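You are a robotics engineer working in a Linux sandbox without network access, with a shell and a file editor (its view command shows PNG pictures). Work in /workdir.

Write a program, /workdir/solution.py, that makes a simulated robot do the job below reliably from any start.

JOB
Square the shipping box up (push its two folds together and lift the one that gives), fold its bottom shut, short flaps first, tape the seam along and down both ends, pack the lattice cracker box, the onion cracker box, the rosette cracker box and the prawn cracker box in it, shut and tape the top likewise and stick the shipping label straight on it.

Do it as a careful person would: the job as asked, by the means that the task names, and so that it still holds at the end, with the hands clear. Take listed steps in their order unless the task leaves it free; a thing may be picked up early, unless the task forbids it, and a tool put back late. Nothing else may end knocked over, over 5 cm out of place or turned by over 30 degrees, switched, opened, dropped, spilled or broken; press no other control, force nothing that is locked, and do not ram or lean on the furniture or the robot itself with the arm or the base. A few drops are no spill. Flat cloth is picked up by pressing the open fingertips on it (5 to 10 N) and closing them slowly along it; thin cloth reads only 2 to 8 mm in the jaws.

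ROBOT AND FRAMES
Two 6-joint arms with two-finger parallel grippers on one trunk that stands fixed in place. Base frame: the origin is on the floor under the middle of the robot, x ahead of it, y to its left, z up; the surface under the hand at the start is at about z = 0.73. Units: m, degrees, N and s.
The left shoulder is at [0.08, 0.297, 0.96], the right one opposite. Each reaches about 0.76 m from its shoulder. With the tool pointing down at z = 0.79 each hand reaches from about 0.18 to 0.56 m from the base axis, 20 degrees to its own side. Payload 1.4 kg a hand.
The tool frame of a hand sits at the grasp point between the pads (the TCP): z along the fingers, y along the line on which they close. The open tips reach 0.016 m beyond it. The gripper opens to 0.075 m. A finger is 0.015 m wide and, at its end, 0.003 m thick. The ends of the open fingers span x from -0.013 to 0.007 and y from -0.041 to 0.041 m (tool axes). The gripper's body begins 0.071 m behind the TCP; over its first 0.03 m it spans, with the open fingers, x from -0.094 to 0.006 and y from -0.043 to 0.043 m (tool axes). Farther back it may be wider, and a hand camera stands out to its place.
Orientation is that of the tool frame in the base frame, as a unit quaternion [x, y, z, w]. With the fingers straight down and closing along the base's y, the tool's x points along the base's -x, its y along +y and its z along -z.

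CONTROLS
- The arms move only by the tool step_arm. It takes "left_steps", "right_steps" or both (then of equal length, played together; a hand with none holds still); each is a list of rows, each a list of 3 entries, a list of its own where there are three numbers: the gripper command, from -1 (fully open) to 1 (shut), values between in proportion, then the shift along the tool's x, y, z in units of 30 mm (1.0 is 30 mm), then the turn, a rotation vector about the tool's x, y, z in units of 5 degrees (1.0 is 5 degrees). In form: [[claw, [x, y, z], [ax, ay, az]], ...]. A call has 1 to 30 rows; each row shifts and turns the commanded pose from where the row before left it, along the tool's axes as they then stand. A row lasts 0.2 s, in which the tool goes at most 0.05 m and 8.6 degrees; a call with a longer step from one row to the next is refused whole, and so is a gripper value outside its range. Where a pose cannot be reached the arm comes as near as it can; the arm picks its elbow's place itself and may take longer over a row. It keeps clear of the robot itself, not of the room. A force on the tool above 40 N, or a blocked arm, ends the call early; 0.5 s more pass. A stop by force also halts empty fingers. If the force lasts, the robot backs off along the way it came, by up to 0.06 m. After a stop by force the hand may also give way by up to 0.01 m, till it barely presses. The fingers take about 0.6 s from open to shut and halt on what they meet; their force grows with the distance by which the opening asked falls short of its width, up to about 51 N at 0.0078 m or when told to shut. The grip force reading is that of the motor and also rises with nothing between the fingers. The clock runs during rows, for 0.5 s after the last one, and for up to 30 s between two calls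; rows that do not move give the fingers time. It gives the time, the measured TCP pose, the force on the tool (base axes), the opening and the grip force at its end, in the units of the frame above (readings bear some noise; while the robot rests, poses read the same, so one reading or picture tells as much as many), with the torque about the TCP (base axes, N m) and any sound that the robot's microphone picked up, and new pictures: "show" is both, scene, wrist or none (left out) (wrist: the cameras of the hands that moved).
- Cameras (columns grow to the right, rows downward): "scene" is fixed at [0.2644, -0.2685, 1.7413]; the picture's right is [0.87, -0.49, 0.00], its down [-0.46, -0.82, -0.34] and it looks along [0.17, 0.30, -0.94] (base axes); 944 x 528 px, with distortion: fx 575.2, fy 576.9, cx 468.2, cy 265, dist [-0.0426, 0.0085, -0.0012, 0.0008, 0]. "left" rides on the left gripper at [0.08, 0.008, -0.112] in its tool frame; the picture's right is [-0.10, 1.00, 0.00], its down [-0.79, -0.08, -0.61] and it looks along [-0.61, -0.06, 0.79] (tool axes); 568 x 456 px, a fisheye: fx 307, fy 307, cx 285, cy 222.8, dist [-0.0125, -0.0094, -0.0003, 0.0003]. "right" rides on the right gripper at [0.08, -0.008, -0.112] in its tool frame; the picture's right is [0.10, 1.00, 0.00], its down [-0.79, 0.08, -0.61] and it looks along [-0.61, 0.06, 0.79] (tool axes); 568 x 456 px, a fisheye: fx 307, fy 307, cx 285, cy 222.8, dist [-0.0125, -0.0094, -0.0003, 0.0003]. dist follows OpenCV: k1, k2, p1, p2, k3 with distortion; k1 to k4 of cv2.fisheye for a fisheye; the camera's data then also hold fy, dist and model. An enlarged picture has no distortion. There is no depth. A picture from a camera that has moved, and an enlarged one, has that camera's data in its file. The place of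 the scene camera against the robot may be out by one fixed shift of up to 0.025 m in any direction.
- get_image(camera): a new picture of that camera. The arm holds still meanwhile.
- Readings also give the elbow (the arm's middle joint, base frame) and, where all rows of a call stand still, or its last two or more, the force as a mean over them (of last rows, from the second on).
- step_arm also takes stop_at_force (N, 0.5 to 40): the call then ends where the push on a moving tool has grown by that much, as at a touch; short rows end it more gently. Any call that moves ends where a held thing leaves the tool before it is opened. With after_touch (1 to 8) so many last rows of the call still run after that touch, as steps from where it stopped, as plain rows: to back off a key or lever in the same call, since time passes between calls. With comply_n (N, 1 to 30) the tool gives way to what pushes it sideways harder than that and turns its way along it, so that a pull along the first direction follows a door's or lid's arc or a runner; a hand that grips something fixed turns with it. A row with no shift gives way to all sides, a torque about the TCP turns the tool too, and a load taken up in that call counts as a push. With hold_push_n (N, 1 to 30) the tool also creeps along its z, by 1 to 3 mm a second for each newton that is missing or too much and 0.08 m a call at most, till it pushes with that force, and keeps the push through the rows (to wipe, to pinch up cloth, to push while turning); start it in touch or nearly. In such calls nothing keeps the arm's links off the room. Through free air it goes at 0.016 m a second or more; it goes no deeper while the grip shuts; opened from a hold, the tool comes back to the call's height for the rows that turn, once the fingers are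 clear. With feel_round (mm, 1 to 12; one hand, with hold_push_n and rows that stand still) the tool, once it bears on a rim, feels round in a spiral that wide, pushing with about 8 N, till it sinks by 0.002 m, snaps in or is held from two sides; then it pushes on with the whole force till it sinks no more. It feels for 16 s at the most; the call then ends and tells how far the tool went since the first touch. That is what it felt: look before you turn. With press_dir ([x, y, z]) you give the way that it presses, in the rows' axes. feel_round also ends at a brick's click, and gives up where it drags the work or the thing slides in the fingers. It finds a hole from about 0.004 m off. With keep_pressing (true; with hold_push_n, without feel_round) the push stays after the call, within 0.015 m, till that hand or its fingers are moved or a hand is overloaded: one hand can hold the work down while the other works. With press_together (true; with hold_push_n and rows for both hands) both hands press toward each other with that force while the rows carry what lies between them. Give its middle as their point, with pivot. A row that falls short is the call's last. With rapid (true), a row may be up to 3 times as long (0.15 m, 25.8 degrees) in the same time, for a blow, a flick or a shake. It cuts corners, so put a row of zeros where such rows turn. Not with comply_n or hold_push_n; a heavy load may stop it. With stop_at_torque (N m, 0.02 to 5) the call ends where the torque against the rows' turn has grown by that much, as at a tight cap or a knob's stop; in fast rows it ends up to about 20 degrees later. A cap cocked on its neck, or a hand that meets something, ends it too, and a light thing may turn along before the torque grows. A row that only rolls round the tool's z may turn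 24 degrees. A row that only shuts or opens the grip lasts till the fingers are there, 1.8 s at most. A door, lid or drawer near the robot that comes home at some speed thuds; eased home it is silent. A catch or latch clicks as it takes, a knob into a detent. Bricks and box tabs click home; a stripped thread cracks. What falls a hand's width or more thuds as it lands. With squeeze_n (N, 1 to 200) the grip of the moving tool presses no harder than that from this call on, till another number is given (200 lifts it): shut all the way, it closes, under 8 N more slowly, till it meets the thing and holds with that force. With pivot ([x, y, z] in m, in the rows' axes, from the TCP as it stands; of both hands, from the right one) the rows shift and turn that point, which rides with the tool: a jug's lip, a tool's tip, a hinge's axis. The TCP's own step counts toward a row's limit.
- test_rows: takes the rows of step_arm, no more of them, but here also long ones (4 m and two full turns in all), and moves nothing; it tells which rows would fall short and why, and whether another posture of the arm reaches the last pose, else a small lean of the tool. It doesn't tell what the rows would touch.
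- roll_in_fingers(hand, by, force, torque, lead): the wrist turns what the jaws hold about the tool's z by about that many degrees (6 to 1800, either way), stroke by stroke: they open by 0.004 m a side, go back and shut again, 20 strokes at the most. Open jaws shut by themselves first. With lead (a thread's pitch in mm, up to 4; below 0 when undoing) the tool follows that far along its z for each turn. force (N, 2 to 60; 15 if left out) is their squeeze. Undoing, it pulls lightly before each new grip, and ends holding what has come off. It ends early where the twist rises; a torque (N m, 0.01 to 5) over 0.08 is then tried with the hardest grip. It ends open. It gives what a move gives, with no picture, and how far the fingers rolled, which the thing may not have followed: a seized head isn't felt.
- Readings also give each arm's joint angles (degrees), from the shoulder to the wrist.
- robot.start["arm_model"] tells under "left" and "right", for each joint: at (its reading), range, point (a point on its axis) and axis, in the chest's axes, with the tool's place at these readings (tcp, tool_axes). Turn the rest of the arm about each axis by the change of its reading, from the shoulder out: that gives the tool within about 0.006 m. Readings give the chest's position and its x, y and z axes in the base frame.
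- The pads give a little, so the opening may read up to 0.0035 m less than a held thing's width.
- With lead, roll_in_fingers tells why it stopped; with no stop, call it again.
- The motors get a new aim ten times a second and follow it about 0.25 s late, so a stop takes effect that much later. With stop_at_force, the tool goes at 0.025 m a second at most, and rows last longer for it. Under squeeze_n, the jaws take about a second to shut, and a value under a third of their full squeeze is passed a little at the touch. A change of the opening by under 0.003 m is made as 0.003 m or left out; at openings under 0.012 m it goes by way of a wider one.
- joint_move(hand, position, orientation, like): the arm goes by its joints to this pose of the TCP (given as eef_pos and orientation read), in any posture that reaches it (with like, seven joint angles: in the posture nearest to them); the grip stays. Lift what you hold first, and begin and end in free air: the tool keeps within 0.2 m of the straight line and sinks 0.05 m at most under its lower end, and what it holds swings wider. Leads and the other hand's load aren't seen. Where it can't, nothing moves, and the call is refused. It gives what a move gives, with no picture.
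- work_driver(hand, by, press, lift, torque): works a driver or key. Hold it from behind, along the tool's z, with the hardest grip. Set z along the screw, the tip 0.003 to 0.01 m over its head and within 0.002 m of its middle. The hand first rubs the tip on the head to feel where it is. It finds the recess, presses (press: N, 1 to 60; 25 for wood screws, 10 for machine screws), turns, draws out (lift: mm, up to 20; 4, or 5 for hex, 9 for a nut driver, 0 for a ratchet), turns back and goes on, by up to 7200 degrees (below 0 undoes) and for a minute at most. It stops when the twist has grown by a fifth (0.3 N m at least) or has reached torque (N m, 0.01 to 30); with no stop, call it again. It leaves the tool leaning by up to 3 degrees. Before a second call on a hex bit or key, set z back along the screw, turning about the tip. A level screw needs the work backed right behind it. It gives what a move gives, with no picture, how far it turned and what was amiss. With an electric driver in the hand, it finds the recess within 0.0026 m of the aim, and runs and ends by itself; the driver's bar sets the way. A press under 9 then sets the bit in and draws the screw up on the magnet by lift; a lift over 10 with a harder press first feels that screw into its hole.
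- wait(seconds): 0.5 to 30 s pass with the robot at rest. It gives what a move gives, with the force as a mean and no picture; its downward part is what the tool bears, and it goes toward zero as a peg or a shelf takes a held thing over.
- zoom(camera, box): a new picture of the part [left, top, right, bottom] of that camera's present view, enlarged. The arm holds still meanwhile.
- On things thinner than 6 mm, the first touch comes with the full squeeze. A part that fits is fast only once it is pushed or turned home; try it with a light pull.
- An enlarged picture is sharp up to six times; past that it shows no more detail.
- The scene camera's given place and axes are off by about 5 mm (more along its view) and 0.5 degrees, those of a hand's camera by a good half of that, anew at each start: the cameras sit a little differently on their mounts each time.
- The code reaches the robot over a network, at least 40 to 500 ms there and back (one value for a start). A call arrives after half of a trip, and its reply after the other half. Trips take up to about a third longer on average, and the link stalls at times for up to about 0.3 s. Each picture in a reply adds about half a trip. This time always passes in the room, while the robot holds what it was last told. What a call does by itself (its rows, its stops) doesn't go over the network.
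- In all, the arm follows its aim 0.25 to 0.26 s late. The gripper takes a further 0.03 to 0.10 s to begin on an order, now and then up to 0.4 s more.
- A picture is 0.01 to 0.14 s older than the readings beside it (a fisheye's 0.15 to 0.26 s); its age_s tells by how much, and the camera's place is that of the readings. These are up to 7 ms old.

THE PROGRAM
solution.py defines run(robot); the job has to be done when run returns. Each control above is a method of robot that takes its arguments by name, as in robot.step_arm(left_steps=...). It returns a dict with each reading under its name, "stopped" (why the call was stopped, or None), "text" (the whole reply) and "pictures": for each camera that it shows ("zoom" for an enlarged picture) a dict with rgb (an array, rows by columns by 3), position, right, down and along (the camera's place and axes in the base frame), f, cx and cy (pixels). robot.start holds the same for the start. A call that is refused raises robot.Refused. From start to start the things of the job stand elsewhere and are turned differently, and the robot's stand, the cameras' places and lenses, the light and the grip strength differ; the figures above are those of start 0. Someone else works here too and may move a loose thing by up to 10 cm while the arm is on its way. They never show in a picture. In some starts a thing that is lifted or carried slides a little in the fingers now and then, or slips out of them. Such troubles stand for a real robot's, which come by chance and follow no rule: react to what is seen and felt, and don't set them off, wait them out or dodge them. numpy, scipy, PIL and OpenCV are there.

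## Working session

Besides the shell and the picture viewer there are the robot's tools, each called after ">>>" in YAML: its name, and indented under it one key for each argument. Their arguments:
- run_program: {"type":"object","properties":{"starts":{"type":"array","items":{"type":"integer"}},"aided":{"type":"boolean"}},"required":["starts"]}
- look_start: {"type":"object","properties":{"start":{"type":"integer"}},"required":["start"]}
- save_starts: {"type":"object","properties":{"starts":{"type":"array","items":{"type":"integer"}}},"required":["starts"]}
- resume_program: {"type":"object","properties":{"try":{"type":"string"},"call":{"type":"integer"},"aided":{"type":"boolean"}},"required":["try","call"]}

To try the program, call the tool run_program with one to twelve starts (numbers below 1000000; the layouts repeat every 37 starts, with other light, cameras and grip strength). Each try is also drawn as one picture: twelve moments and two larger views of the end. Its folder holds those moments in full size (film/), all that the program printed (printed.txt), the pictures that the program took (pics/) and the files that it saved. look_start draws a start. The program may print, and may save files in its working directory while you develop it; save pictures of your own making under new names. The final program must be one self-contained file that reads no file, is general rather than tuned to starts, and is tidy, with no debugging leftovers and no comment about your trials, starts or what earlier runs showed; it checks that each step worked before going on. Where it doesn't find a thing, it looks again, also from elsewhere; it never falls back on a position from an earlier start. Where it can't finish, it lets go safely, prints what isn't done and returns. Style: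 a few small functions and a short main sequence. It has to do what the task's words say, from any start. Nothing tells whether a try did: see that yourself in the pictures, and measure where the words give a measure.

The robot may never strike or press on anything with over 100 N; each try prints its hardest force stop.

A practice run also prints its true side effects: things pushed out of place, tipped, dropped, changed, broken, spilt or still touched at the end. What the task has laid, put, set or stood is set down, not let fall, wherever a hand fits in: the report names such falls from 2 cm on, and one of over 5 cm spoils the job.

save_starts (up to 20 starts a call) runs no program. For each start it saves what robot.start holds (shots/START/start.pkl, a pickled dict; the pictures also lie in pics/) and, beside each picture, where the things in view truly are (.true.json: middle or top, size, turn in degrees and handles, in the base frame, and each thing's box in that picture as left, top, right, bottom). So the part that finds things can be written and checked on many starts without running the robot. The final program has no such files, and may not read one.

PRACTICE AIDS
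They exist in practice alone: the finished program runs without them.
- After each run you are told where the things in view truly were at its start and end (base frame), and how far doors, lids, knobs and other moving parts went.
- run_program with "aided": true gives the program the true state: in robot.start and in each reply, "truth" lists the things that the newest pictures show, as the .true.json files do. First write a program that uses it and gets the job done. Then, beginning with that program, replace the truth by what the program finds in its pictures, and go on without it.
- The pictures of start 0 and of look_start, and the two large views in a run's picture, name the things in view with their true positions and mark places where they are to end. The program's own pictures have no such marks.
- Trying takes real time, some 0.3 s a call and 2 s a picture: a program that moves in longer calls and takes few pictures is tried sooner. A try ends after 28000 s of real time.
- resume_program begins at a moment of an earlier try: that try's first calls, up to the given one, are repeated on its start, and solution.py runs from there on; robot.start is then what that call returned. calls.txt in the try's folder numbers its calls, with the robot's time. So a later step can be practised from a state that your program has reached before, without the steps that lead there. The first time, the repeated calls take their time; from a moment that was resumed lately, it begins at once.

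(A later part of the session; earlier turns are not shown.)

```bash
cd /workdir/src && cat e_poses.py g_fold.py
```

```text
# ---------------------------------------------------------------- hand poses in the box's frame
# Side 1 is the left hand and the left end of the box, side -1 the right.

FLAT, STANDING, UPRIGHT = THINGS["flat"][1], 0.861, 0.786
LID = 0.055
LEAD = -4


def inward(side):
    return 90 - 90 * side


def flap_grip(side, angle=0., wall=-1, along=0.065, pitch=40):
    """A grip on the near (-1) or far (1) upper flap, by the end on this side."""
    hinge = pose((0, 0.082 * wall, 0.051), spin(0, wall * angle))
    return hinge @ pose((-side * along, 0, 0.06), down(inward(side), pitch))


def near_grip(shear):
    """Grips on the near flap that keep clear of the short flap, which stands close behind it in a sheared box."""
    along = np.clip(0.085 - 0.038 / np.tan(np.radians(min(shear, 80))), -0.02, 0.065)
    return lambda side, angle=0.: flap_grip(side, angle, -1, along)


def end_grip(side, angle=0.):
    """A grip on the very end of the far flap, which leaves the box's top free."""
    return flap_grip(side, angle, 1, 0.097, 74)


def on_flap(heading, angle, reach, aside, lean, tilt=0.):
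    """Fingertips on the outside of the upper flap that folds toward the heading."""
    hinge = (-0.11, 0, 0.047) if heading % 180 == 0 else (-0.082, 0, 0.051)
    point = spin(2, heading) @ (hinge + spin(1, angle) @ [-0.002, 0, reach])
    return tip_at(point + aside, spin(0, tilt) @ down(heading, lean), np.interp(angle, (30, 90), (SLANTED_EDGE, STRAIGHT_EDGE)))


def on_short_flap(side, angle, aside=0.):
    """Two fingertips, which take a short flap down into the box."""
    stages = (0, 45, 80, 100, 140, 165)
    reach, y, lean, tilt = (np.interp(angle, stages, values) for values in (
        (0.066, 0.067, 0.063, 0.061, 0.058, 0.058), (aside, 0.6 * aside, 0, 0.004, 0.012, 0.012),
        (28, 36, 38, 38, 24, 10), (4, 5, 7, 7, 12, 12)))
    return on_flap(inward(side), angle, reach, y * Y, lean, tilt)


def holding_short_flap(angle):
    """The right hand's shut fingers, which keep to the near half of their flap."""
    reach, y, lean = (np.interp(angle, (0, 45, 60, 95), values) for values in (
        (0.062, 0.067, 0.065, 0.054), (0, 0, -0.009, -0.02), (30, 38, 40, 48)))
    return on_flap(180, angle, reach, y * Y, lean)


def on_near_flap(angle):
    reach, x, lean = (np.interp(angle, (0, 50, 85), values) for values in ((0.062, 0.065, 0.056), (0.01, 0.01, 0.04), (22, 38, 40)))
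    return on_flap(90, angle, reach, x * X, lean)


def on_far_flap(angle, width):
    """The left hand's far finger on the far flap; its other finger comes down on the near flap."""
    reach = np.interp(angle, (30, 90), (0.064, 0.06)) * toward(angle)
    return tip_at((-0.055, 0.082 - reach[1] - width / 2, 0.053 + reach[0]), down(0, 45), 0.003)


def on_right_wall(shear):
    return tip_at((0.112, -0.08, 0.022) + 0.125 * toward(shear), down(172, 60), SLANTED_EDGE)


def on_lid(z):
    """The left hand flat on the far flap, out of the tape gun's way."""
    return tip_at((-0.02, 0.058, LID + z), down(-55, 72), STRAIGHT_EDGE)


def rolling(x, z, tilt, y=0.):
    """The gun's frame with its roller at x, y and z over the lid, and the handle leading to the left by tilt."""
    R = spin(1, -tilt) @ np.array([[0, 1, 0], [0, 0, -1], [-1, 0, 0]])
    return pose(np.array([x, y, LID + z]) - R @ ROLLER, R)


def in_box(x, y, z, lean=0.):
    """The left hand with a cracker box whose middle is at x, y, z."""
    return pose((x, y, z), spin(0, lean)) @ CRACKER_GRIP


def clamps(side):
    """Shut fingers on a long wall: for each stage of turning the box over, poses to choose from.

    They stand nearly square to the wall, since slanted fingertips slide on card.
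    """
    slant, roll = grid((30, 60, 90), range(-15, 106, 20)).T
    R = spin(1, slant) @ down(-76 * side, 90)
    return np.array([tip_at((-0.012, 0.084 * side, z), R @ spin(2, side * (slant - roll + 68 - turn))) for z, turn in (
        (-0.04, 0), (0.01, 15), (0.028, 45), (0.028, 75), (0.028, 105), (0.015, 135), (-0.012, 135), (-0.037, 135))])


def at_fold(side, x):
    """In the flat box's frame: shut fingers on the table beside a fold, in several slants to choose from."""
    return np.array([tip_at((-side * x, -0.01, -0.0065), spin(0, slant) @ spin(1, -side * (16 + 2 * side)) @ down(90), edge)
                     for slant, edge in ((15, STRAIGHT_EDGE), (28, STRAIGHT_EDGE), (-14, SLANTED_EDGE))])


def pressing(arm, P):
    """In the base frame: fingertips on points, leaning as their distance from the shoulder asks."""
    d = P - arm.axis
    pitch = np.interp(length(d[..., :2]), (0.3, 0.6, 0.7), (5, 35, 55))
    return tip_at(P, down(np.degrees(np.arctan2(d[..., 1], d[..., 0])), pitch), STRAIGHT_EDGE)


def flat_hand(pitch, roll):
    """Fingers that point along x and close vertically."""
    return down(0, pitch) @ spin(2, 90 * np.asarray(roll))


LIFTING_GRIP = flap_grip(1, 0, 1, 0.05, 45)
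SCOOP = [shifted(pose((0, 0.082, 0.131), spin(0, -33)) @ pose((0, -0.082, -0.131)) @ LIFTING_GRIP, d)
         for d in ((0, 0.008, 0.032), (0, 0, 0), (0, 0.005, 0), (-0.03, 0.12, -0.03))]
CRACKER_GRIP = pose((0.018, 0, 0.003), down(0, 43))
GUN_GRIP, TAPING_GRIP = pose((0.042, 0, -0.004), down(180, np.array([-7, -10])))


# ---------------------------------------------------------------- folding

BEFORE_PUSH = level((-0.005, -0.018, -4), 0)
LID_POINTS = grid((-0.085, 0, 0.085), (-0.06, 0.06), [LID - 0.002])


def short_flap_station(box, first):
    """The short flaps are folded beginning with the arm first."""
    second = box.rig.other(first)
    goals = [(second, near_grip(40 if first.side < 0 else 90)(second.side)), (first, end_grip(first.side))] + [(box.rig.left, end_grip(1, angle)) for angle in (0, 58)]
    for arm in box.rig.arms:
        goals += [(arm, on_short_flap(arm.side, 0)), (arm, (on_short_flap(arm.side, 60), 4 * arm.side * X - 6 * Z))]
    goals += [(arm, (on_short_flap(arm.side, 165), -4 * arm.side * X)) for arm in box.rig.arms if arm.side > 0 or arm is first]
    z = STANDING if first.side < 0 else UPRIGHT
    return Station(box.scene, z, (0.45, -0.08, -85), range(-21, 22, 7), goals)


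def bend_short_flap(box, arm, aside):
    """Bends a short flap far down into the box, so that it springs back to level; returns whether it did.

    The push is made aside, by the wall that is held, since it would otherwise shear the box and jam the flap.
    """
    rig, (other, wall, _), side = box.rig, box.grip, arm.side
    B, e, this = box.wall(wall), side * X, np.arange(4) == (LEFT if side > 0 else RIGHT)
    held = inverse(B) @ other.pose

    def on(angle):
        return on_short_flap(side, angle, aside)

    def push(angle, tries):
        force = np.interp(angle, (0, 20, 60, 80), (1, 4, 4, 2)) * spin(1, side * angle) @ e
        give = np.interp(angle, (0, 22, 45, 70), (0, 0.008, 0.008, 0)) * e
        rig.settle({arm: (shifted(on(angle), give), force), other: (held, -force * X)}, B, tries, slack=0.025)

    def following(angle):
        return shifted(on(angle), (inverse(B) @ other.pose - held)[:3, 3] * [1, 1, 0])

    def beyond(angle):
        return (inverse(B) @ arm.pose - following(angle))[:3, 3] @ e

    def bent(angle):
        return dict(upper=np.where(this, angle, box.upper))

    def look(angle, or_else):
        vars(box).update(bent(angle), shear=89, T=B)
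        box.look(0.012, 5, np.where(this, 15, 4), [or_else])

    def back_off():
        rig.go({arm: [arm.pose, B @ shifted(on(0), -0.07 * e)], other: B @ held}, speed=0.015)
        vars(box).update(bent(5), shear=72 if box.empty else 90)
        box.T = B @ skew(box.shear, -wall)
        box.look(0.015, 8)
        return False

    box.scene.transit(arm, B @ shifted(on(0), -(0.035 + 0.12 * toward(box.shear)[0]) * e), 0.062)
    rig.go({arm: shifted(on(0), -0.02 * e)}, B, speed=0.012)
    for angle in (0, 12, 22, 32):
        push(angle, 2)
    look(28, dict(bent(13), shear=107, T=B @ skew(107, -wall)))
    if box.shear > 99 and box.empty:
        return back_off()
    for angle, tries in ((45, 3), (60, 1), (80, 1)):
        push(angle, tries)
    if beyond(80) < -0.025:
        return back_off()
    rig.go({arm: [on(110), (on(140), -2 * e), (on(166), -4 * e)], other: [held, (held, 2 * e), (held, 4 * e)]}, B, speed=0.012)
    for _ in range(5):
        if beyond(166) > 0.002:
            rig.go({arm: (following(166), -4 * e), other: (held, 4 * e)}, B, 1, 0.03)
    rig.go({arm: [on(140), on(110), on(80), on(50), shifted(on(30), -0.03 * e + 0.025 * Z)], other: held}, B, speed=0.02)
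    look(90, bent(150))
    box.upper = np.minimum(box.upper, 90)
    return box.upper[this] > 70


def fold_short_flap(box, arm, asides):
    done = box.upper[LEFT if arm.side > 0 else RIGHT] > 78
    check(done or any(bend_short_flap(box, arm, aside) for aside in asides), "a short flap would not stay down")


def trap_short_flap(box):
    """Holds the right flap down on the load while the far flap swings over it."""
    rig, (left, right), B = box.rig, box.rig.arms, box.T
    held = inverse(B) @ left.pose @ inverse(end_grip(1))
    box.scene.transit(right, B @ shifted(holding_short_flap(0), 0.04 * X), 0)
    for angle in (0, 15, 30, 45, 60, 80, 97):
        rig.settle({right: holding_short_flap(angle), left: held @ end_grip(1)}, B)
    for angle in (20, 40, 60):
        rig.settle({right: holding_short_flap(97), left: held @ end_grip(1, angle)}, B)
    rig.go({right: [holding_short_flap(80), holding_short_flap(50), shifted(holding_short_flap(30), (0.05, 0, 0.01))]}, B, speed=0.015)
    box.upper[[RIGHT, FAR]] = 86, 58


def fold_short_flaps(box):
    """Each short flap is pushed against a hold on the long flap that keeps the box square."""
    empty = box.empty
    first, second = box.rig.arms[::-1] if empty else box.rig.arms
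    grip = near_grip(box.shear)
    box.take(second, -1, grip)
    box.bend(grip, -8)
    goal = short_flap_station(box, first).best()[0]
    box.scene.watch(first, goal)
    box.carry(goal @ skew(box.shear, 1), 0.025 if box.shear < 60 else 0.006)
    box.look()
    if box.shear < 60:
        square(box)
    fold_short_flap(box, first, (-0.033, -0.038, -0.028) if empty else (-0.022,) * 3)
    box.take(first, 1, end_grip)
    box.leave(second)
    box.bend(end_grip, 0)
    if empty:
        fold_short_flap(box, second, (0, 0, 0))
        box.take(second, 1, end_grip)
        box.leave(first)
        box.bend(end_grip, 58)
    else:
        trap_short_flap(box)
    box.look()
    check(box.upper[[LEFT, RIGHT]].min() > 75 and box.upper[FAR] > 40, "the short flaps are not under the far flap")
    box.hold(box.rig.left, 1)


def taping_station(box, z):
    left, right = box.rig.arms
    gunner = holding(copy.copy(right), "gun", TAPING_GRIP)
    goals = [(left, BEFORE_PUSH @ end_grip(1, 58)), (left, end_grip(1, 28)), (right, BEFORE_PUSH @ on_near_flap(0)),
             (right, (on_near_flap(90), -11 * Z)), (left, on_far_flap(15, 0.06)), (left, (on_far_flap(88, 0.044), -10 * Z)),
             (left, (on_lid(0), -14 * Z))]
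    goals += [(gunner, (rolling(x, height, tilt) @ TAPING_GRIP, np.array(force))) for x, height, tilt, force in (
        (0.145, -0.055, LEAD, (0, 0, 0)), (0.145, 0.03, LEAD, (0, 0, 0)), (0, 0.012, 0, (0, 0, -7)), (-0.09, 0.012, 50, (0, 0, -5)),
        (-0.15, -0.055, 50, (0, 0, 0)), (-0.125, -0.055, 32, (4, 0, 0)))]
    goals += [] if z == STANDING else [(left, laying(1)[:, None]), (right, on_label(0.025, 0))]
    return Station(box.scene, z, (0.47, -0.12, -40), range(-24, 19, 6), goals)


def lift_off(box, arm, away):
    """Takes a pressing hand off the lid: first its force, then straight up, then away."""
    T = inverse(box.T) @ arm.pose
    box.rig.go({arm: [T, raised(T, 0.03), shifted(T, away)]}, box.T, speed=0.015)


def press_seam(box, stages):
    """Brings the left hand's two fingers down on the long flaps; a stage is the far flap's angle and the jaws' width."""
    rig, left, B = box.rig, box.rig.left, box.T
    box.scene.transit(left, B @ raised(on_far_flap(*stages[0]), 0.045), stages[0][1])
    for angle, width in (*stages, (80, 0.044)):
        left.jaws = width
        rig.settle({left: on_far_flap(angle, width)}, B, slack=0.027)
    rig.settle({left: (on_far_flap(88, 0.044), -10 * Z)}, B, learn=0.5, touching=[left])
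    box.upper = np.full(4, 90.)


def fold_near_flap(box, goal):
    """Turns the box by its far flap and folds the near flap, which pushes the box on a little."""
    scene, rig, (left, right) = box.scene, box.rig, box.rig.arms
    if not box.grip:
        box.take(left, 1, end_grip)
        box.bend(end_grip, 58)
    scene.watch(right, goal)
    box.carry(goal @ BEFORE_PUSH, 0.003)
    box.look()
    B, rest = box.T, np.clip(box.upper[NEAR], 0, 60)
    held = inverse(B) @ left.pose @ inverse(end_grip(1, 58))
    scene.transit(right, B @ shifted(on_near_flap(rest), -0.035 * spin(0, -rest) @ Y), 0.06)
    for near in [rest] + [angle for angle in (15, 28, 42, 56, 72, 88) if angle > rest + 6]:
        far, force = np.interp(near, (15, 28, 56), (58, 52, 28)), min(7, (near - rest) / 2) * spin(0, -near) @ Y
        give = 0.013 * min(1, (near - rest) / 28, max(72 - near, 0) / 30) * Y
        rig.settle({right: (shifted(on_near_flap(near), give), force), left: (held @ end_grip(1, far), -force[1] * Y)}, B, 4, 0.004, slack=0.03)
        check(left.width > 0.001, "the far flap slipped out of the left hand")
    rig.settle({right: (on_near_flap(90), -11 * Z)}, B, learn=0.7, touching=[right])
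    box.leave(left)
    box.upper[[NEAR, FAR]] = 88, 27
    shift = box.look(bend=(2, 2, 8, 8), unlikely=[dict(upper=np.array([90, 90, 5, 30.]))])
    check(box.upper[NEAR] > 70 and shift < 0.055, "the near flap did not go down")


def fold_long_flaps(box):
    """Ends with the left hand pressing on both; they may be held down already by a piece of tape."""
    station = taping_station(box, STANDING if box.empty else UPRIGHT)
    if box.upper.min() > 80:
        slide(box, station, LID_POINTS)
        press_seam(box, [(64, 0.044)])
    else:
        fold_near_flap(box, station.best()[0])
        press_seam(box, ((15, 0.06), (32, 0.06), (48, 0.05), (64, 0.044)))
        lift_off(box, box.rig.right, (0, -0.06, 0.07))
    box.look(bend=(1, 1, 8, 8), unlikely=[dict(upper=np.array([90, 90, 45, 90.]))])
    check(box.upper.min() > 80, "the long flaps are not held down")
```

```bash
cd /workdir/src && cat d_scene.py e_things.py
```

```text
# ---------------------------------------------------------------- what is where

def lengthwise(views, F):
    """Turns the flat box's frame the right way round: the dark slit between its upper flaps is nearer to the fold that stays down."""
    def shade(view, F):
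        lines = grid(np.arange(-0.042, -0.017, 0.002), np.r_[-0.12:-0.06:0.01, 0.07:0.13:0.01], [0.002])
        u, v = np.clip(view.pixels(place(inverse(view.T) @ F, lines)), 0, view.size - 1).astype(int).T
        light, seen = view.tones[v, u, 2].reshape(13, -1), (view.free[v, u] > 0.5).reshape(13, -1).all(0)
        return ((light.max(0) - light.min(0)) * seen).sum()

    return max(F, F @ HALF_TURN, key=lambda F: sum(shade(view, F) for view in views))


class Scene:
    """The cameras' calibration and the frames of the things on the table."""

    def __init__(self, rig):
        self.rig, self.at, self.home, self.tone, self.box = rig, {}, {}, {}, None
        self.form, self.aside = dict(THINGS), {}
        self.eye, self.eye_spread = camera_pose(rig.robot.start["pictures"]["scene"]), (0.5, 0.012)

    def blocks(self, *but):
        """The room that the things and the two walls beside the table take; until they are known, all but the nearest room."""
        if not self.at:
            return [(pose(R=spin(2, heading)) @ pose((distance + 0.1, 0, 1)), np.array([0.1, 1.5, 1]))
                    for heading, distance in ((-45, 0.62), (0, 0.62), (45, 0.6), (90, 0.45))] + [(pose((0.5, 0, TABLE)), np.array([1, 1, 0.085]))]
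        blocks = [(T @ pose(self.form[name][2]), np.array(self.form[name][3]))
                  for name, T in self.at.items() if name not in but + ("table",)]
        walls = [((0, 0.72, 0.5), (1.5, 0.1, 1)), ((0.48, 0, 0.5), (0.1, 1.5, 1))] * ("walls" not in but)
        blocks += self.box.blocks() if self.box and "box" not in but else []
        return blocks + [(self.at["table"] @ pose(p), np.array(half)) for p, half in walls]

    def room(self, frames, outline, but=(), overhang=0.03):
        """Scores frames of a thing by how far its outline is from other things, the trunk and the table's edge."""
        P = place(frames, outline) * [1, 1, 0] + 0.75 * Z
        gap = overhang - block_gap(P, 0, (self.at["table"], TABLE_TOP))
        for block in self.blocks(*but) + [(raised(TRUNK[0], -0.07), TRUNK[1])]:
            gap = np.minimum(gap, block_gap(P, 0, block))
        return 500 * gap.min(-1)

    def views(self, target):
        """Pictures from the scene camera and from each hand whose camera faces the target."""
        arms = [arm for arm in self.rig.arms if unit(place(inverse(arm.pose @ arm.mount), target))[2] > 0.6]
        return [self.view(arm) for arm in [None] + arms]

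    def transit(self, arm, goal, width=None, but=(), **options):
        self.rig.transit(arm, goal, self.blocks(*but), width, **options)

    def view(self, arm=None, spread=(0.6, 0.0025)):
        """A new picture from a hand's camera or, with no arm, from the scene camera."""
        name = arm.name if arm else "scene"
        picture = self.rig.robot.get_image(camera=name)["pictures"][name]
        view = View(picture, arm.pose @ arm.mount if arm else self.eye, spread if arm else self.eye_spread, self.tone.get(name, 0.))
        for each in self.rig.arms:
            view.hide_arm(each, each is arm)
        return view

    def balance(self, name, views):
        """Takes the tone of the bare table as a camera's zero."""
        tones = []
        for view in views:
            uv = view.pixels(place(inverse(view.T), grid(np.arange(0.36, 0.62, 0.005), np.arange(-0.5, 0.2, 0.005), [TABLE])))
            u, v = uv[((uv > 0) & (uv < view.size)).all(1)].astype(int).T
            tones += list(view.tones[v, u][view.free[v, u] > 0.5])
        tones = np.array([t for t in tones if t[1] - t[0] > 0.05])
        check(len(tones) > 100, "the %s camera does not show the table" % name)
        self.tone[name] = np.median(tones[tones[:, 2] > np.percentile(tones[:, 2], 90) - 0.3], 0)
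        for view in views:
            view.tones -= self.tone[name]

    def everywhere(self, name):
        """The spots on the table at which a thing may lie."""
        if name == "leaflet":
            spots = grid(np.arange(-0.05, 0.19, 0.015), np.arange(-0.3, 0.3, 0.015), range(-25, 26, 5))
        else:
            step, turn, most = dict(flat=(0.025, 10, 180), gun=(0.018, 9, 180), label=(0.014, 15, 75)).get(name, (0.014, 24, 180))
            spots = grid(np.arange(-0.38, 0.3, step), np.arange(-0.6, 0.6, step), range(-most, most, turn))
        return np.c_[place(self.at["table"], spots * [1, 1, 0])[:, :2], spots[:, 2] + heading_of(self.at["table"])]

    def candidates(self, name, form, views, spots):
        """Fits one form of a thing at the spots where it seems to be; its first faces have to show, as they tell its heading."""
        (faces, colours), z, middle, half = form
        others, fits = self.blocks(name, "walls"), []
        for spot in itertools.islice(search([view.without(others) for view in views], (faces, colours), z, spots), 9):
            T = level(spot, z) @ pose(middle)
            seeing = [view.without([(B, size) for B, size in others if B[2, 3] < FLAT + 0.005 or
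                                    length((B - view.T)[:3, 3]) < length((T - view.T)[:3, 3])]) for view in views]
            seeing.sort(key=lambda view: -view.shows(place(T, grid(*[(-1, 0, 1)] * 3) * half)) / (0.6 + length((T - view.T)[:3, 3])))
            fit = Fit(lambda x: moved(level(x, z), faces), colours, spot, (0.02, 0.02, 15), seeing[:5], max(0.012, max(half) / 6), 0.008)
            fits.append((fit.share * (fit.covariance[2, 2] < 2.5 ** 2 and fit.hits[:7].sum() > 7), fit.x, form))
            if len(fits) > (name in CRACKERS) and max(share for share, _, _ in fits) > (0.7 if len(fits) < 4 else 0.55):
                break
        return fits

    def find(self, name, views, spots=None):
        """Looks for a thing at the spots, or all over the table, and notes its frame if it shows well enough.

        A thing that has been in a hand may lie on another of its faces.
        """
        forms = [THINGS[name]] + FALLEN.get(name, []) * (name in self.aside)
        fits = [fit for form in forms for fit in self.candidates(name, form, views, self.everywhere(name) if spots is None else spots)]
        share, spot, form = max(fits, key=lambda fit: fit[0] + 0.04 * (fit[2] is self.form[name]))
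        if share < 0.5:
            return False
        self.at[name], self.form[name] = level(spot, form[1]), form
        if name == "flat":
            self.at[name] = lengthwise(views, self.at[name])
        return True

    def recheck(self, name):
        """Looks at a thing again before it is touched, and returns how far it is from where it was."""
        before, ((faces, colours), _, middle, _) = self.at[name], self.form[name]
        views = self.views(place(before, np.array(middle)))
        near = grid(*[np.linspace(-1, 1, 5)] * 3) * [0.015, 0.015, 8] + spot_of(before)
        around = grid(*[np.arange(-0.13, 0.13, 0.013)] * 2, range(-180, 180, 12)) + spot_of(before)
        if not (self.find(name, views, near) or Fit(lambda x: moved(before, faces), colours, [], [], views, 0.005).share > 0.6
                or self.find(name, views, around)):
            aims = [arm.aim for arm in self.rig.arms]
            self.seek(name)
            if apart(self.at[name], before) < 0.03:
                for arm, aim in zip(self.rig.arms, aims):
                    self.transit(arm, aim)
        return apart(self.at[name], before)

    def whole(self, names):
        """A model of the named things as they stand."""
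        return model(*[(moved(self.at[n], faces[None]), colour) for n in names for faces, colour in zip(*THINGS[n][0])])

    def refine(self, views):
        """Fits all known things to the views at once; the first view is the scene camera's, which is corrected too."""
        names = list(self.at)
        fit = Fit(lambda x: np.vstack([moved(level(spot, THINGS[n][1]), THINGS[n][0][0]) for n, spot in zip(names, x.reshape(-1, 3))]),
                  self.whole(names)[1], np.concatenate([spot_of(self.at[n]) for n in names]), (0.02, 0.02, 5) * len(names), views, 0)
        self.at = {n: level(spot, THINGS[n][1]) for n, spot in zip(names, fit.x.reshape(-1, 3))}
        self.eye = views[0].T = nudged(views[0].T, fit.nudges[0])

    def postures(self, arm, count, targets, liked=()):
        """Unlike poses of a hand from which its camera shows the targets, and from some of them the liked points."""
        share = RANDOM.uniform(size=(6, 6000))
        R = down(arm.side * (45 - 135 * share[0]), 65 * share[1]) @ spin(2, 220 * share[2] - 110)
        T = pose(np.c_[0.15 + 0.4 * share[3], arm.side * (0.55 * share[4] - 0.1), 0.88 + 0.14 * share[5]], R)
        rays = unit(place(inverse(T @ arm.mount), np.array([*targets, *liked])))
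        seen = (rays[..., 2] > 0.72) & (rays[..., 1] < 0.2)
        T = T[(arm.margin(T) > 10) & seen[:, :len(targets)].all(1) & (seen.all(1) | (RANDOM.uniform(size=len(T)) < 0.03))]
        T = T[arm.clearance(T, self.blocks(), OPEN, self.rig.other(arm).spheres(), 0.8) > 0.04]
        check(len(T), "the %s hand has no room to look" % arm.name)
        q, chosen = arm.ik(T), [0]
        while len(chosen) < count:
            chosen.append(length(q[:, None] - q[chosen]).min(1).argmax())
        return T[sorted(set(chosen), key=lambda i: q[i, 5])]

    def calibrate(self, shots, names, rounds):
        """Finds the joints' offsets and the cameras' seats from hand pictures of these things, which it shifts to suit."""
        faces, colours = self.whole(names)
        spread = np.r_[([2] * 5 + [3] + [0.3] * 3 + [0.003] * 3) * 2, 0.03, 0.03, 3]
        z = np.r_[np.concatenate([np.r_[arm.offset, arm.seat] for arm in self.rig.arms]), 0, 0, 0] / spread

        def predicted(z, arm, q):
            own = (z * spread)[12 * (arm.side < 0):][:12]
            return inverse(level((z * spread)[24:], 0)) @ arm.fk(q + own[:6]) @ arm.camera @ nudged(pose(), own[6:])

        for reach, start in rounds:
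            sights = []
            for arm, q, view in shots:
                view.T, view.spread = predicted(z, arm, q), np.repeat(start, 3)
                fit = Fit(lambda x: faces, colours, [], [], [view], reach, 0.02)
                weight = np.linalg.cholesky(np.linalg.inv(fit.covariance + np.diag(np.repeat((0.35, 0.0015), 3) ** 2))).T
                sights += [(arm, q, nudged(view.T, fit.nudges[0]), weight)] * bool(fit.share > 0.55)
            z = least_squares(lambda z: np.concatenate([z] + [w @ difference(predicted(z, arm, q), T) for arm, q, T, w in sights]),
                              z, loss="soft_l1", f_scale=1.5, max_nfev=10).x
        world = level((z * spread)[24:], 0)
        self.eye, self.at = world @ self.eye, {name: world @ T for name, T in self.at.items()}
        for arm, q, view in shots:
            view.T, view.spread = world @ predicted(z, arm, q), np.repeat((0.6, 0.0025), 3)
        for arm, own in zip(self.rig.arms, (z * spread)[:24].reshape(2, 12)):
            check(sum(sight[0] is arm for sight in sights) > 1, "the %s camera does not show the things" % arm.name)
            change, arm.offset, arm.seat = own[:6] - arm.offset, own[:6], own[6:]
            arm.q, arm.aim = arm.q + change, arm.fk(arm.ik(arm.aim) + change)

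    def park(self, arm):
        """Folds an arm up out of the way."""
        self.transit(arm, arm.fk(arm.folded))

    def watch(self, arm, T, width=None):
        """Takes a hand aside, to where its camera overlooks the work in frame T."""
        x, y, z, pitch = grid((0.31, 0.27, 0.35, 0.22, 0.17), (0.38, 0.33, 0.28, 0.22, 0.16), (0.98, 1.03), (42, 32, 22)).T
        poses = pose(np.c_[x, T[1, 3] + y * arm.side, z], down(-arm.side * np.degrees(np.arctan2(y, T[0, 3] - x)), pitch))
        cost = 150 * np.maximum(0.34 - np.hypot(y, T[0, 3] - x), 0) + (42 - pitch) / 10
        self.transit(arm, arm.easiest(pose(), poses, self.blocks(), cost=cost)[0], width)

    def look_around(self):
        """Pictures from each hand in unlike postures, and one from the scene camera with the arms pieced out."""
        shots, overviews = [], []
        for arm in self.rig.arms:
            self.park(arm)
        for arm, far in zip(self.rig.arms, ((0.5, 0.2, TABLE), (0.3, -0.45, TABLE))):
            for i, T in enumerate(self.postures(arm, 7, [(0.43, -0.16, TABLE)], [far])):
                self.transit(arm, T)
                self.rig.grip(arm, OPEN, 1)
                shots.append((arm, arm.q, self.view(arm)))
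                overviews += [self.view()] if i % 2 == 0 else []
            self.balance(arm.name, [view for owner, _, view in shots if owner is arm])
            self.park(arm)
        overview = self.view()
        for view in overviews:
            overview.tones = np.where(overview.free[..., None] > 0, overview.tones, view.tones)
            overview.free = np.maximum(overview.free, view.free)
        self.balance("scene", [overview])
        return shots, overview

    def survey(self):
        """Finds everything, and calibrates the arms and cameras on the way."""
        shots, overview = self.look_around()
        views = [overview] + [view for _, _, view in shots]
        spots = grid(np.arange(0.2, 0.7, 0.025), np.arange(-0.5, 0.2, 0.025), range(-180, 0, 10))
        self.at["flat"] = level(next(search(views, *THINGS["flat"][:2], spots, 1)), THINGS["flat"][1])
        self.calibrate(shots, ["flat"], ((0.05, (3, 0.015)), (0.02, (1.5, 0.007))))
        faces, colours = self.whole(["flat"])
        overview.T = nudged(overview.T, Fit(lambda x: faces, colours, [], [], [overview], 0.04).nudges[0])
        spots = grid(np.arange(0.3, 0.85, 0.02), np.arange(-0.55, 0.1, 0.02), range(-60, 20, 3))
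        spot = next(search(views, TABLE_RIM, TABLE, spots, 1, 400))
        self.at["table"] = level(Fit(lambda x: moved(level(x, TABLE), THINGS["table"][0][0]), ["table"], spot, (0.03, 0.03, 3), views, 0, 0.03).x, TABLE)
        missing = [name for name in list(THINGS)[1:] if not self.find(name, views)]
        self.refine(views)
        self.calibrate(shots, [name for name in self.at if name not in ("table", "leaflet")], ((0.008, (1, 0.005)),))
        overview.T = self.eye
        self.refine(views)
        self.eye_spread = (0.08, 0.001)
        for name in missing:
            self.find(name, views) or self.seek(name)
        self.home = dict(self.at)

    def seek(self, name):
        """Looks for a thing again, from the scene camera and with the hands over one part of the table after another."""
        parts = [(arm, arm.side * across) for arm in self.rig.arms for across in (0.4, 0.1)]
        for arm, across in parts[2:] + parts[:2] if name == "gun" else parts:
            if len(arm.held) == 0 and arm.jaws > 0.05:
                views = []
                for T in self.postures(arm, 2, [place(self.at["table"], (-0.2, across, 0))]):
                    self.rig.transit(arm, T, self.blocks(name))
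                    views.append(self.view(arm))
                self.park(arm)
                if self.find(name, views + [self.view()]):
                    return
        raise Trouble("the %s was not found" % name)


# ---------------------------------------------------------------- the tape gun and the cracker boxes

def from_above(places, z, ends, pitches):
    """Grips across a thing's y."""
    x, end, pitch = grid(places, ends, pitches).T
    return pose(np.c_[x, 0 * x, z + 0 * x], down(end, pitch))


LOOSE = ("gun",) + CRACKERS
HANDLE_GRIPS = np.vstack([from_above([0.025], -0.004, [0], range(10, 51, 10)), from_above([0.03], -0.004, [180], range(-30, 31, 10))])
CRACKER_GRIPS = from_above((-0.022, 0, 0.022), 0.003, (0, 180), range(-30, 61, 10))
NOSE_GRIPS = pose(ROLLER + 0.008 * Z, down(*grid((-30, 150), range(-20, 41, 10)).T))
GUN_STEPS = grid(*[np.arange(-0.16, 0.17, 0.02)] * 2, range(-60, 61, 15))
PACKING_GRIPS = np.array([CRACKER_GRIP, HALF_TURN @ CRACKER_GRIP])
SLANTS = grid((0, -11, 11, -22, 22), (0, -6, 6), (0, -11, 11))


def holding(arm, name, grip):
    """Notes that the arm holds a thing by this grip."""
    T, arm.grip = inverse(grip), grip
    if name == "gun":
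        arm.carry([[*place(T, HUB), 0.055], [*place(T, ROLLER), 0.022], [*place(T, -0.05 * X), 0.02]], 5, place(T, 0.11 * X), place(T, ROLLER), name)
    else:
        arm.carry([[*place(T, x * X), 0.03] for x in (-0.025, 0.025)], 0.5, name=name)
    return arm


def hovering(T):
    return raised(backed(T, 0.035), 0.04)


def handling(scene, arm, name, T):
    """How easily the open hand gets to poses at a thing."""
    arm, blocks = copy.copy(arm), scene.blocks(name)
    arm.carry(None)
    return np.minimum(np.minimum(*(arm.ease(pose(), P, blocks, 0.07, TABLE - 0.014) for P in (T, hovering(T)))), 8)


def slanted(scene, arm, name, T, grips):
    """For each grip on a thing in frame T, the easiest slant of it, which the jaws straighten as they shut, and its score."""
    R = spin(2, SLANTS[:, 2]) @ spin(0, SLANTS[:, 0]) @ spin(1, SLANTS[:, 1])
    poses = pose(grips[:, None, :3, 3], R @ grips[:, None, :3, :3])
    score = handling(scene, arm, name, T @ poses) - np.abs(SLANTS) @ [1 / 6, 1 / 8, 1 / 4]
    return poses[np.arange(len(grips)), score.argmax(1)], score.max(1)


def on_edge(scene, name):
    return scene.form[name][1] > THINGS[name][1] + 0.002


def readiness(scene, name):
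    """The easiest of the grips by which a thing is used, and its score."""
    arm, grips = (scene.rig.right, GUN_GRIP[None]) if name == "gun" else (scene.rig.left, PACKING_GRIPS)
    score = slanted(scene, arm, name, scene.at[name], grips)[1] - 99 * on_edge(scene, name)
    return grips[score.argmax()], score.max()


def take(scene, arm, name, grip):
    """Takes a thing up; returns whether it lay as expected and is in the hand."""
    rig, before, form = scene.rig, scene.at[name], scene.form[name]
    slant = slanted(scene, arm, name, before, grip[None])[0][0]
    scene.transit(arm, hovering(before @ slant), OPEN)
    scene.recheck(name)
    T = scene.at[name]
    T = T @ HALF_TURN if name in CRACKERS and T[:3, 0] @ before[:3, 0] < 0 else T
    if apart(T, before) > 0.025 or scene.form[name][1] != form[1]:
        return False
    rig.settle({arm: blend(T @ slant, hovering(T @ slant), 0.7)})
    rig.settle({arm: T @ slant}, tolerance=0.003)
    rig.grip(arm, 0, 4, squeeze_n=200 if name == "gun" else 25)
    if abs(arm.width - (0.022 if name == "gun" else 2 * form[3][1] - 0.001)) > 0.007:
        rig.grip(arm, OPEN)
        rig.go({arm: hovering(arm.pose)})
        scene.recheck(name)
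        return False
    found = (inverse(T) @ arm.pose)[:3] * [[1], [0], [1]]
    holding(arm, name, pose(found[:, 3], frame(found[:, 2], found[:, 0])))
    scene.aside[name] = scene.at.pop(name)
    rig.go({arm: hovering(T @ slant)}, speed=0.015)
    return still_held(scene, arm, name)


def still_held(scene, arm, name):
    """Whether a thing is still in the hand; if it has slipped out, it is looked for."""
    if arm.width > 0.012:
        return True
    arm.carry(None)
    scene.rig.grip(arm, OPEN, 1)
    scene.seek(name)
    return False


def regard_gun(scene):
    """Finds by the right hand's camera how the gun sits in the fingers, in which it sags; returns whether it showed."""
    right, (faces, colours) = scene.rig.right, THINGS["gun"][0]
    pads = pose(right.grip[:3, 3])
    right.carry(None)

    def grip(x):
        return nudged(pads, x) @ inverse(pads) @ right.grip

    fit = Fit(lambda x: moved(right.pose @ inverse(grip(x)), faces), colours, np.zeros(6), (1, 6, 1, 0.005, 0.001, 0.002),
              [scene.view(right, (0.2, 0.001))], 0.015, 0.004)
    holding(right, "gun", grip(fit.x * (fit.share > 0.5)))
    return fit.share > 0.5


def put(scene, arm, name, T):
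    """Sets the thing in the hand down in frame T."""
    if name == "gun" and arm.side < 0:
        regard_gun(scene)
    rig, goal = scene.rig, T @ slanted(scene, arm, name, T, arm.grip[None])[0][0]
    scene.transit(arm, hovering(goal), speed=0.025)
    rig.settle({arm: blend(goal, hovering(goal), 0.4)}, tries=1)
    if still_held(scene, arm, name):
        rig.go({arm: (raised(goal, -0.004), -2 * Z)}, learn=0.5, touching=[arm], speed=0.006)
        arm.carry(None)
        rig.go({arm: raised(goal, -0.002)}, speed=0.006)
        rig.grip(arm, OPEN)
        rig.go({arm: hovering(arm.pose)}, speed=0.02)
        scene.at[name] = level(spot_of(T), T[2, 3])
        scene.recheck(name)


def free_frames(scene, name, z):
    """Frames in which a thing has room on its side of the table, scored by how far they are from the work and the edges."""
    if name == "gun":
        spots, outline = grid(np.arange(0, 0.6, 0.025), np.arange(-0.75, -0.35, 0.025), range(-70, 101, 10)), GUN_OUTLINE
    else:
        spots, outline = grid(np.arange(0.2, 0.7, 0.025), np.arange(0.05, 0.6, 0.025), range(0, 360, 30)), CRACKER_OUTLINE
    frames = level(spots, z)
    frames = frames[scene.room(frames, outline, (name,), -0.01) > 5]
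    P = place(frames, outline)
    inside = -block_gap(P, 0, (scene.at["table"], TABLE_TOP)).max(1)
    return frames, 60 * np.minimum(length(P[..., :2] - [0.45, -0.1]).min(1), 0.36) + 40 * np.minimum(inside, 0.08)


def grips_on(scene, name):
    return HANDLE_GRIPS if name == "gun" else CRACKER_GRIPS[np.abs(CRACKER_GRIPS[:, 0, 3]) < scene.form[name][3][0]]


def handiest(scene, names):
    """The thing that is the easiest to get hold of."""
    return max(names, key=lambda name: max(slanted(scene, arm, name, scene.at[name], grips_on(scene, name))[1].max() for arm in scene.rig.arms))


def move(scene, name, frames, worth):
    """Moves a thing to the one of the frames that is worth most and can be reached."""
    plans, family = [], grips_on(scene, name)
    for arm in scene.rig.arms:
        here = slanted(scene, arm, name, scene.at[name], family)[1]
        for k in np.argsort(-here)[:12]:
            if here[k] > max(here.max() - 4, -12):
                there = handling(scene, arm, name, frames @ family[k]) if len(frames) > 1 else slanted(scene, arm, name, frames, family[[k]])[1]
                score = 3 * np.minimum(np.minimum(there, here[k]), 5) + here[k] / 3 + worth
                plans.append((score.max(), arm, frames[score.argmax()], family[k]))
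    check(plans, "the %s is out of reach" % name)
    _, arm, T, grip = max(plans, key=lambda plan: plan[0])
    if name in CRACKERS:
        scene.park(scene.rig.other(arm))
    if take(scene, arm, name, grip):
        put(scene, arm, name, T)
    if name in CRACKERS and arm.side < 0:
        scene.park(arm)


def handle_reach(scene, frames):
    return handling(scene, scene.rig.right, "gun", frames[:, None] @ HANDLE_GRIPS[::2]).max(1)


def next_drag(scene):
    """The gun's frames on a short, free way to where its handle can be reached, and the grip by which to pull it."""
    distance, heading = grid(np.arange(0.06, 0.25, 0.02), range(-53, 18, 10)).T
    frames = scene.at["gun"] @ pose(np.linspace(0, 1, 5)[:, None, None] * distance[:, None] * toward(heading))
    room = scene.room(frames, GUN_OUTLINE[3:], ("gun",), -0.01)
    way = frames[:, (handle_reach(scene, frames[-1]) - 15 * distance + np.minimum(room.min(0) - min(room[0, 0], 4), 0)).argmax()]
    return way, NOSE_GRIPS[handling(scene, scene.rig.right, "gun", way[:, None] @ NOSE_GRIPS).min(0).argmax()]


def drag_gun(scene):
    """Pulls the gun out by its nose, for its handle cannot be reached under the trunk."""
    rig, right = scene.rig, scene.rig.right
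    way, grip = next_drag(scene)
    scene.transit(right, hovering(way[0] @ grip), OPEN)
    if scene.recheck("gun") < 0.03:
        way = scene.at["gun"] @ inverse(way[0]) @ way
        rig.settle({right: blend(grip, hovering(grip), 0.7)}, way[0])
        rig.settle({right: grip}, way[0], tolerance=0.003)
        rig.grip(right, 0, 4, squeeze_n=25)
        rig.go({right: list(way @ grip)}, learn=0.5, speed=0.01)
        rig.go({right: right.pose})
        scene.at["gun"] = level(spot_of(right.pose @ inverse(grip)), way[0, 2, 3])
        rig.grip(right, OPEN)
        rig.go({right: hovering(right.pose)}, speed=0.02)
        scene.recheck("gun")


def clear_away(scene, name, later=None):
    """Moves a thing out of the way, to where it is easy to take up for its use in the later scene; one on edge is laid over."""
    arm, grips = (scene.rig.right, GUN_GRIP[None]) if name == "gun" else (scene.rig.left, PACKING_GRIPS)
    if name == "gun" and slanted(scene, arm, name, scene.at[name], HANDLE_GRIPS)[1].max() < 1:
        return drag_gun(scene)
    frames, score = free_frames(scene, name, THINGS[name][1])
    if not len(frames):
        return
    ready = handling(later or scene, arm, name, frames[:, None] @ grips).max(1)
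    if on_edge(scene, name):
        half = scene.form[name][3]
        R = spin(0, 60) if half[0] > half[1] else spin(1, 75)
        frames = frames @ pose((np.abs(R[2]) @ half + TABLE - THINGS[name][1]) * Z, R)
    move(scene, name, frames, np.maximum(ready, ready / 5) + score)
```

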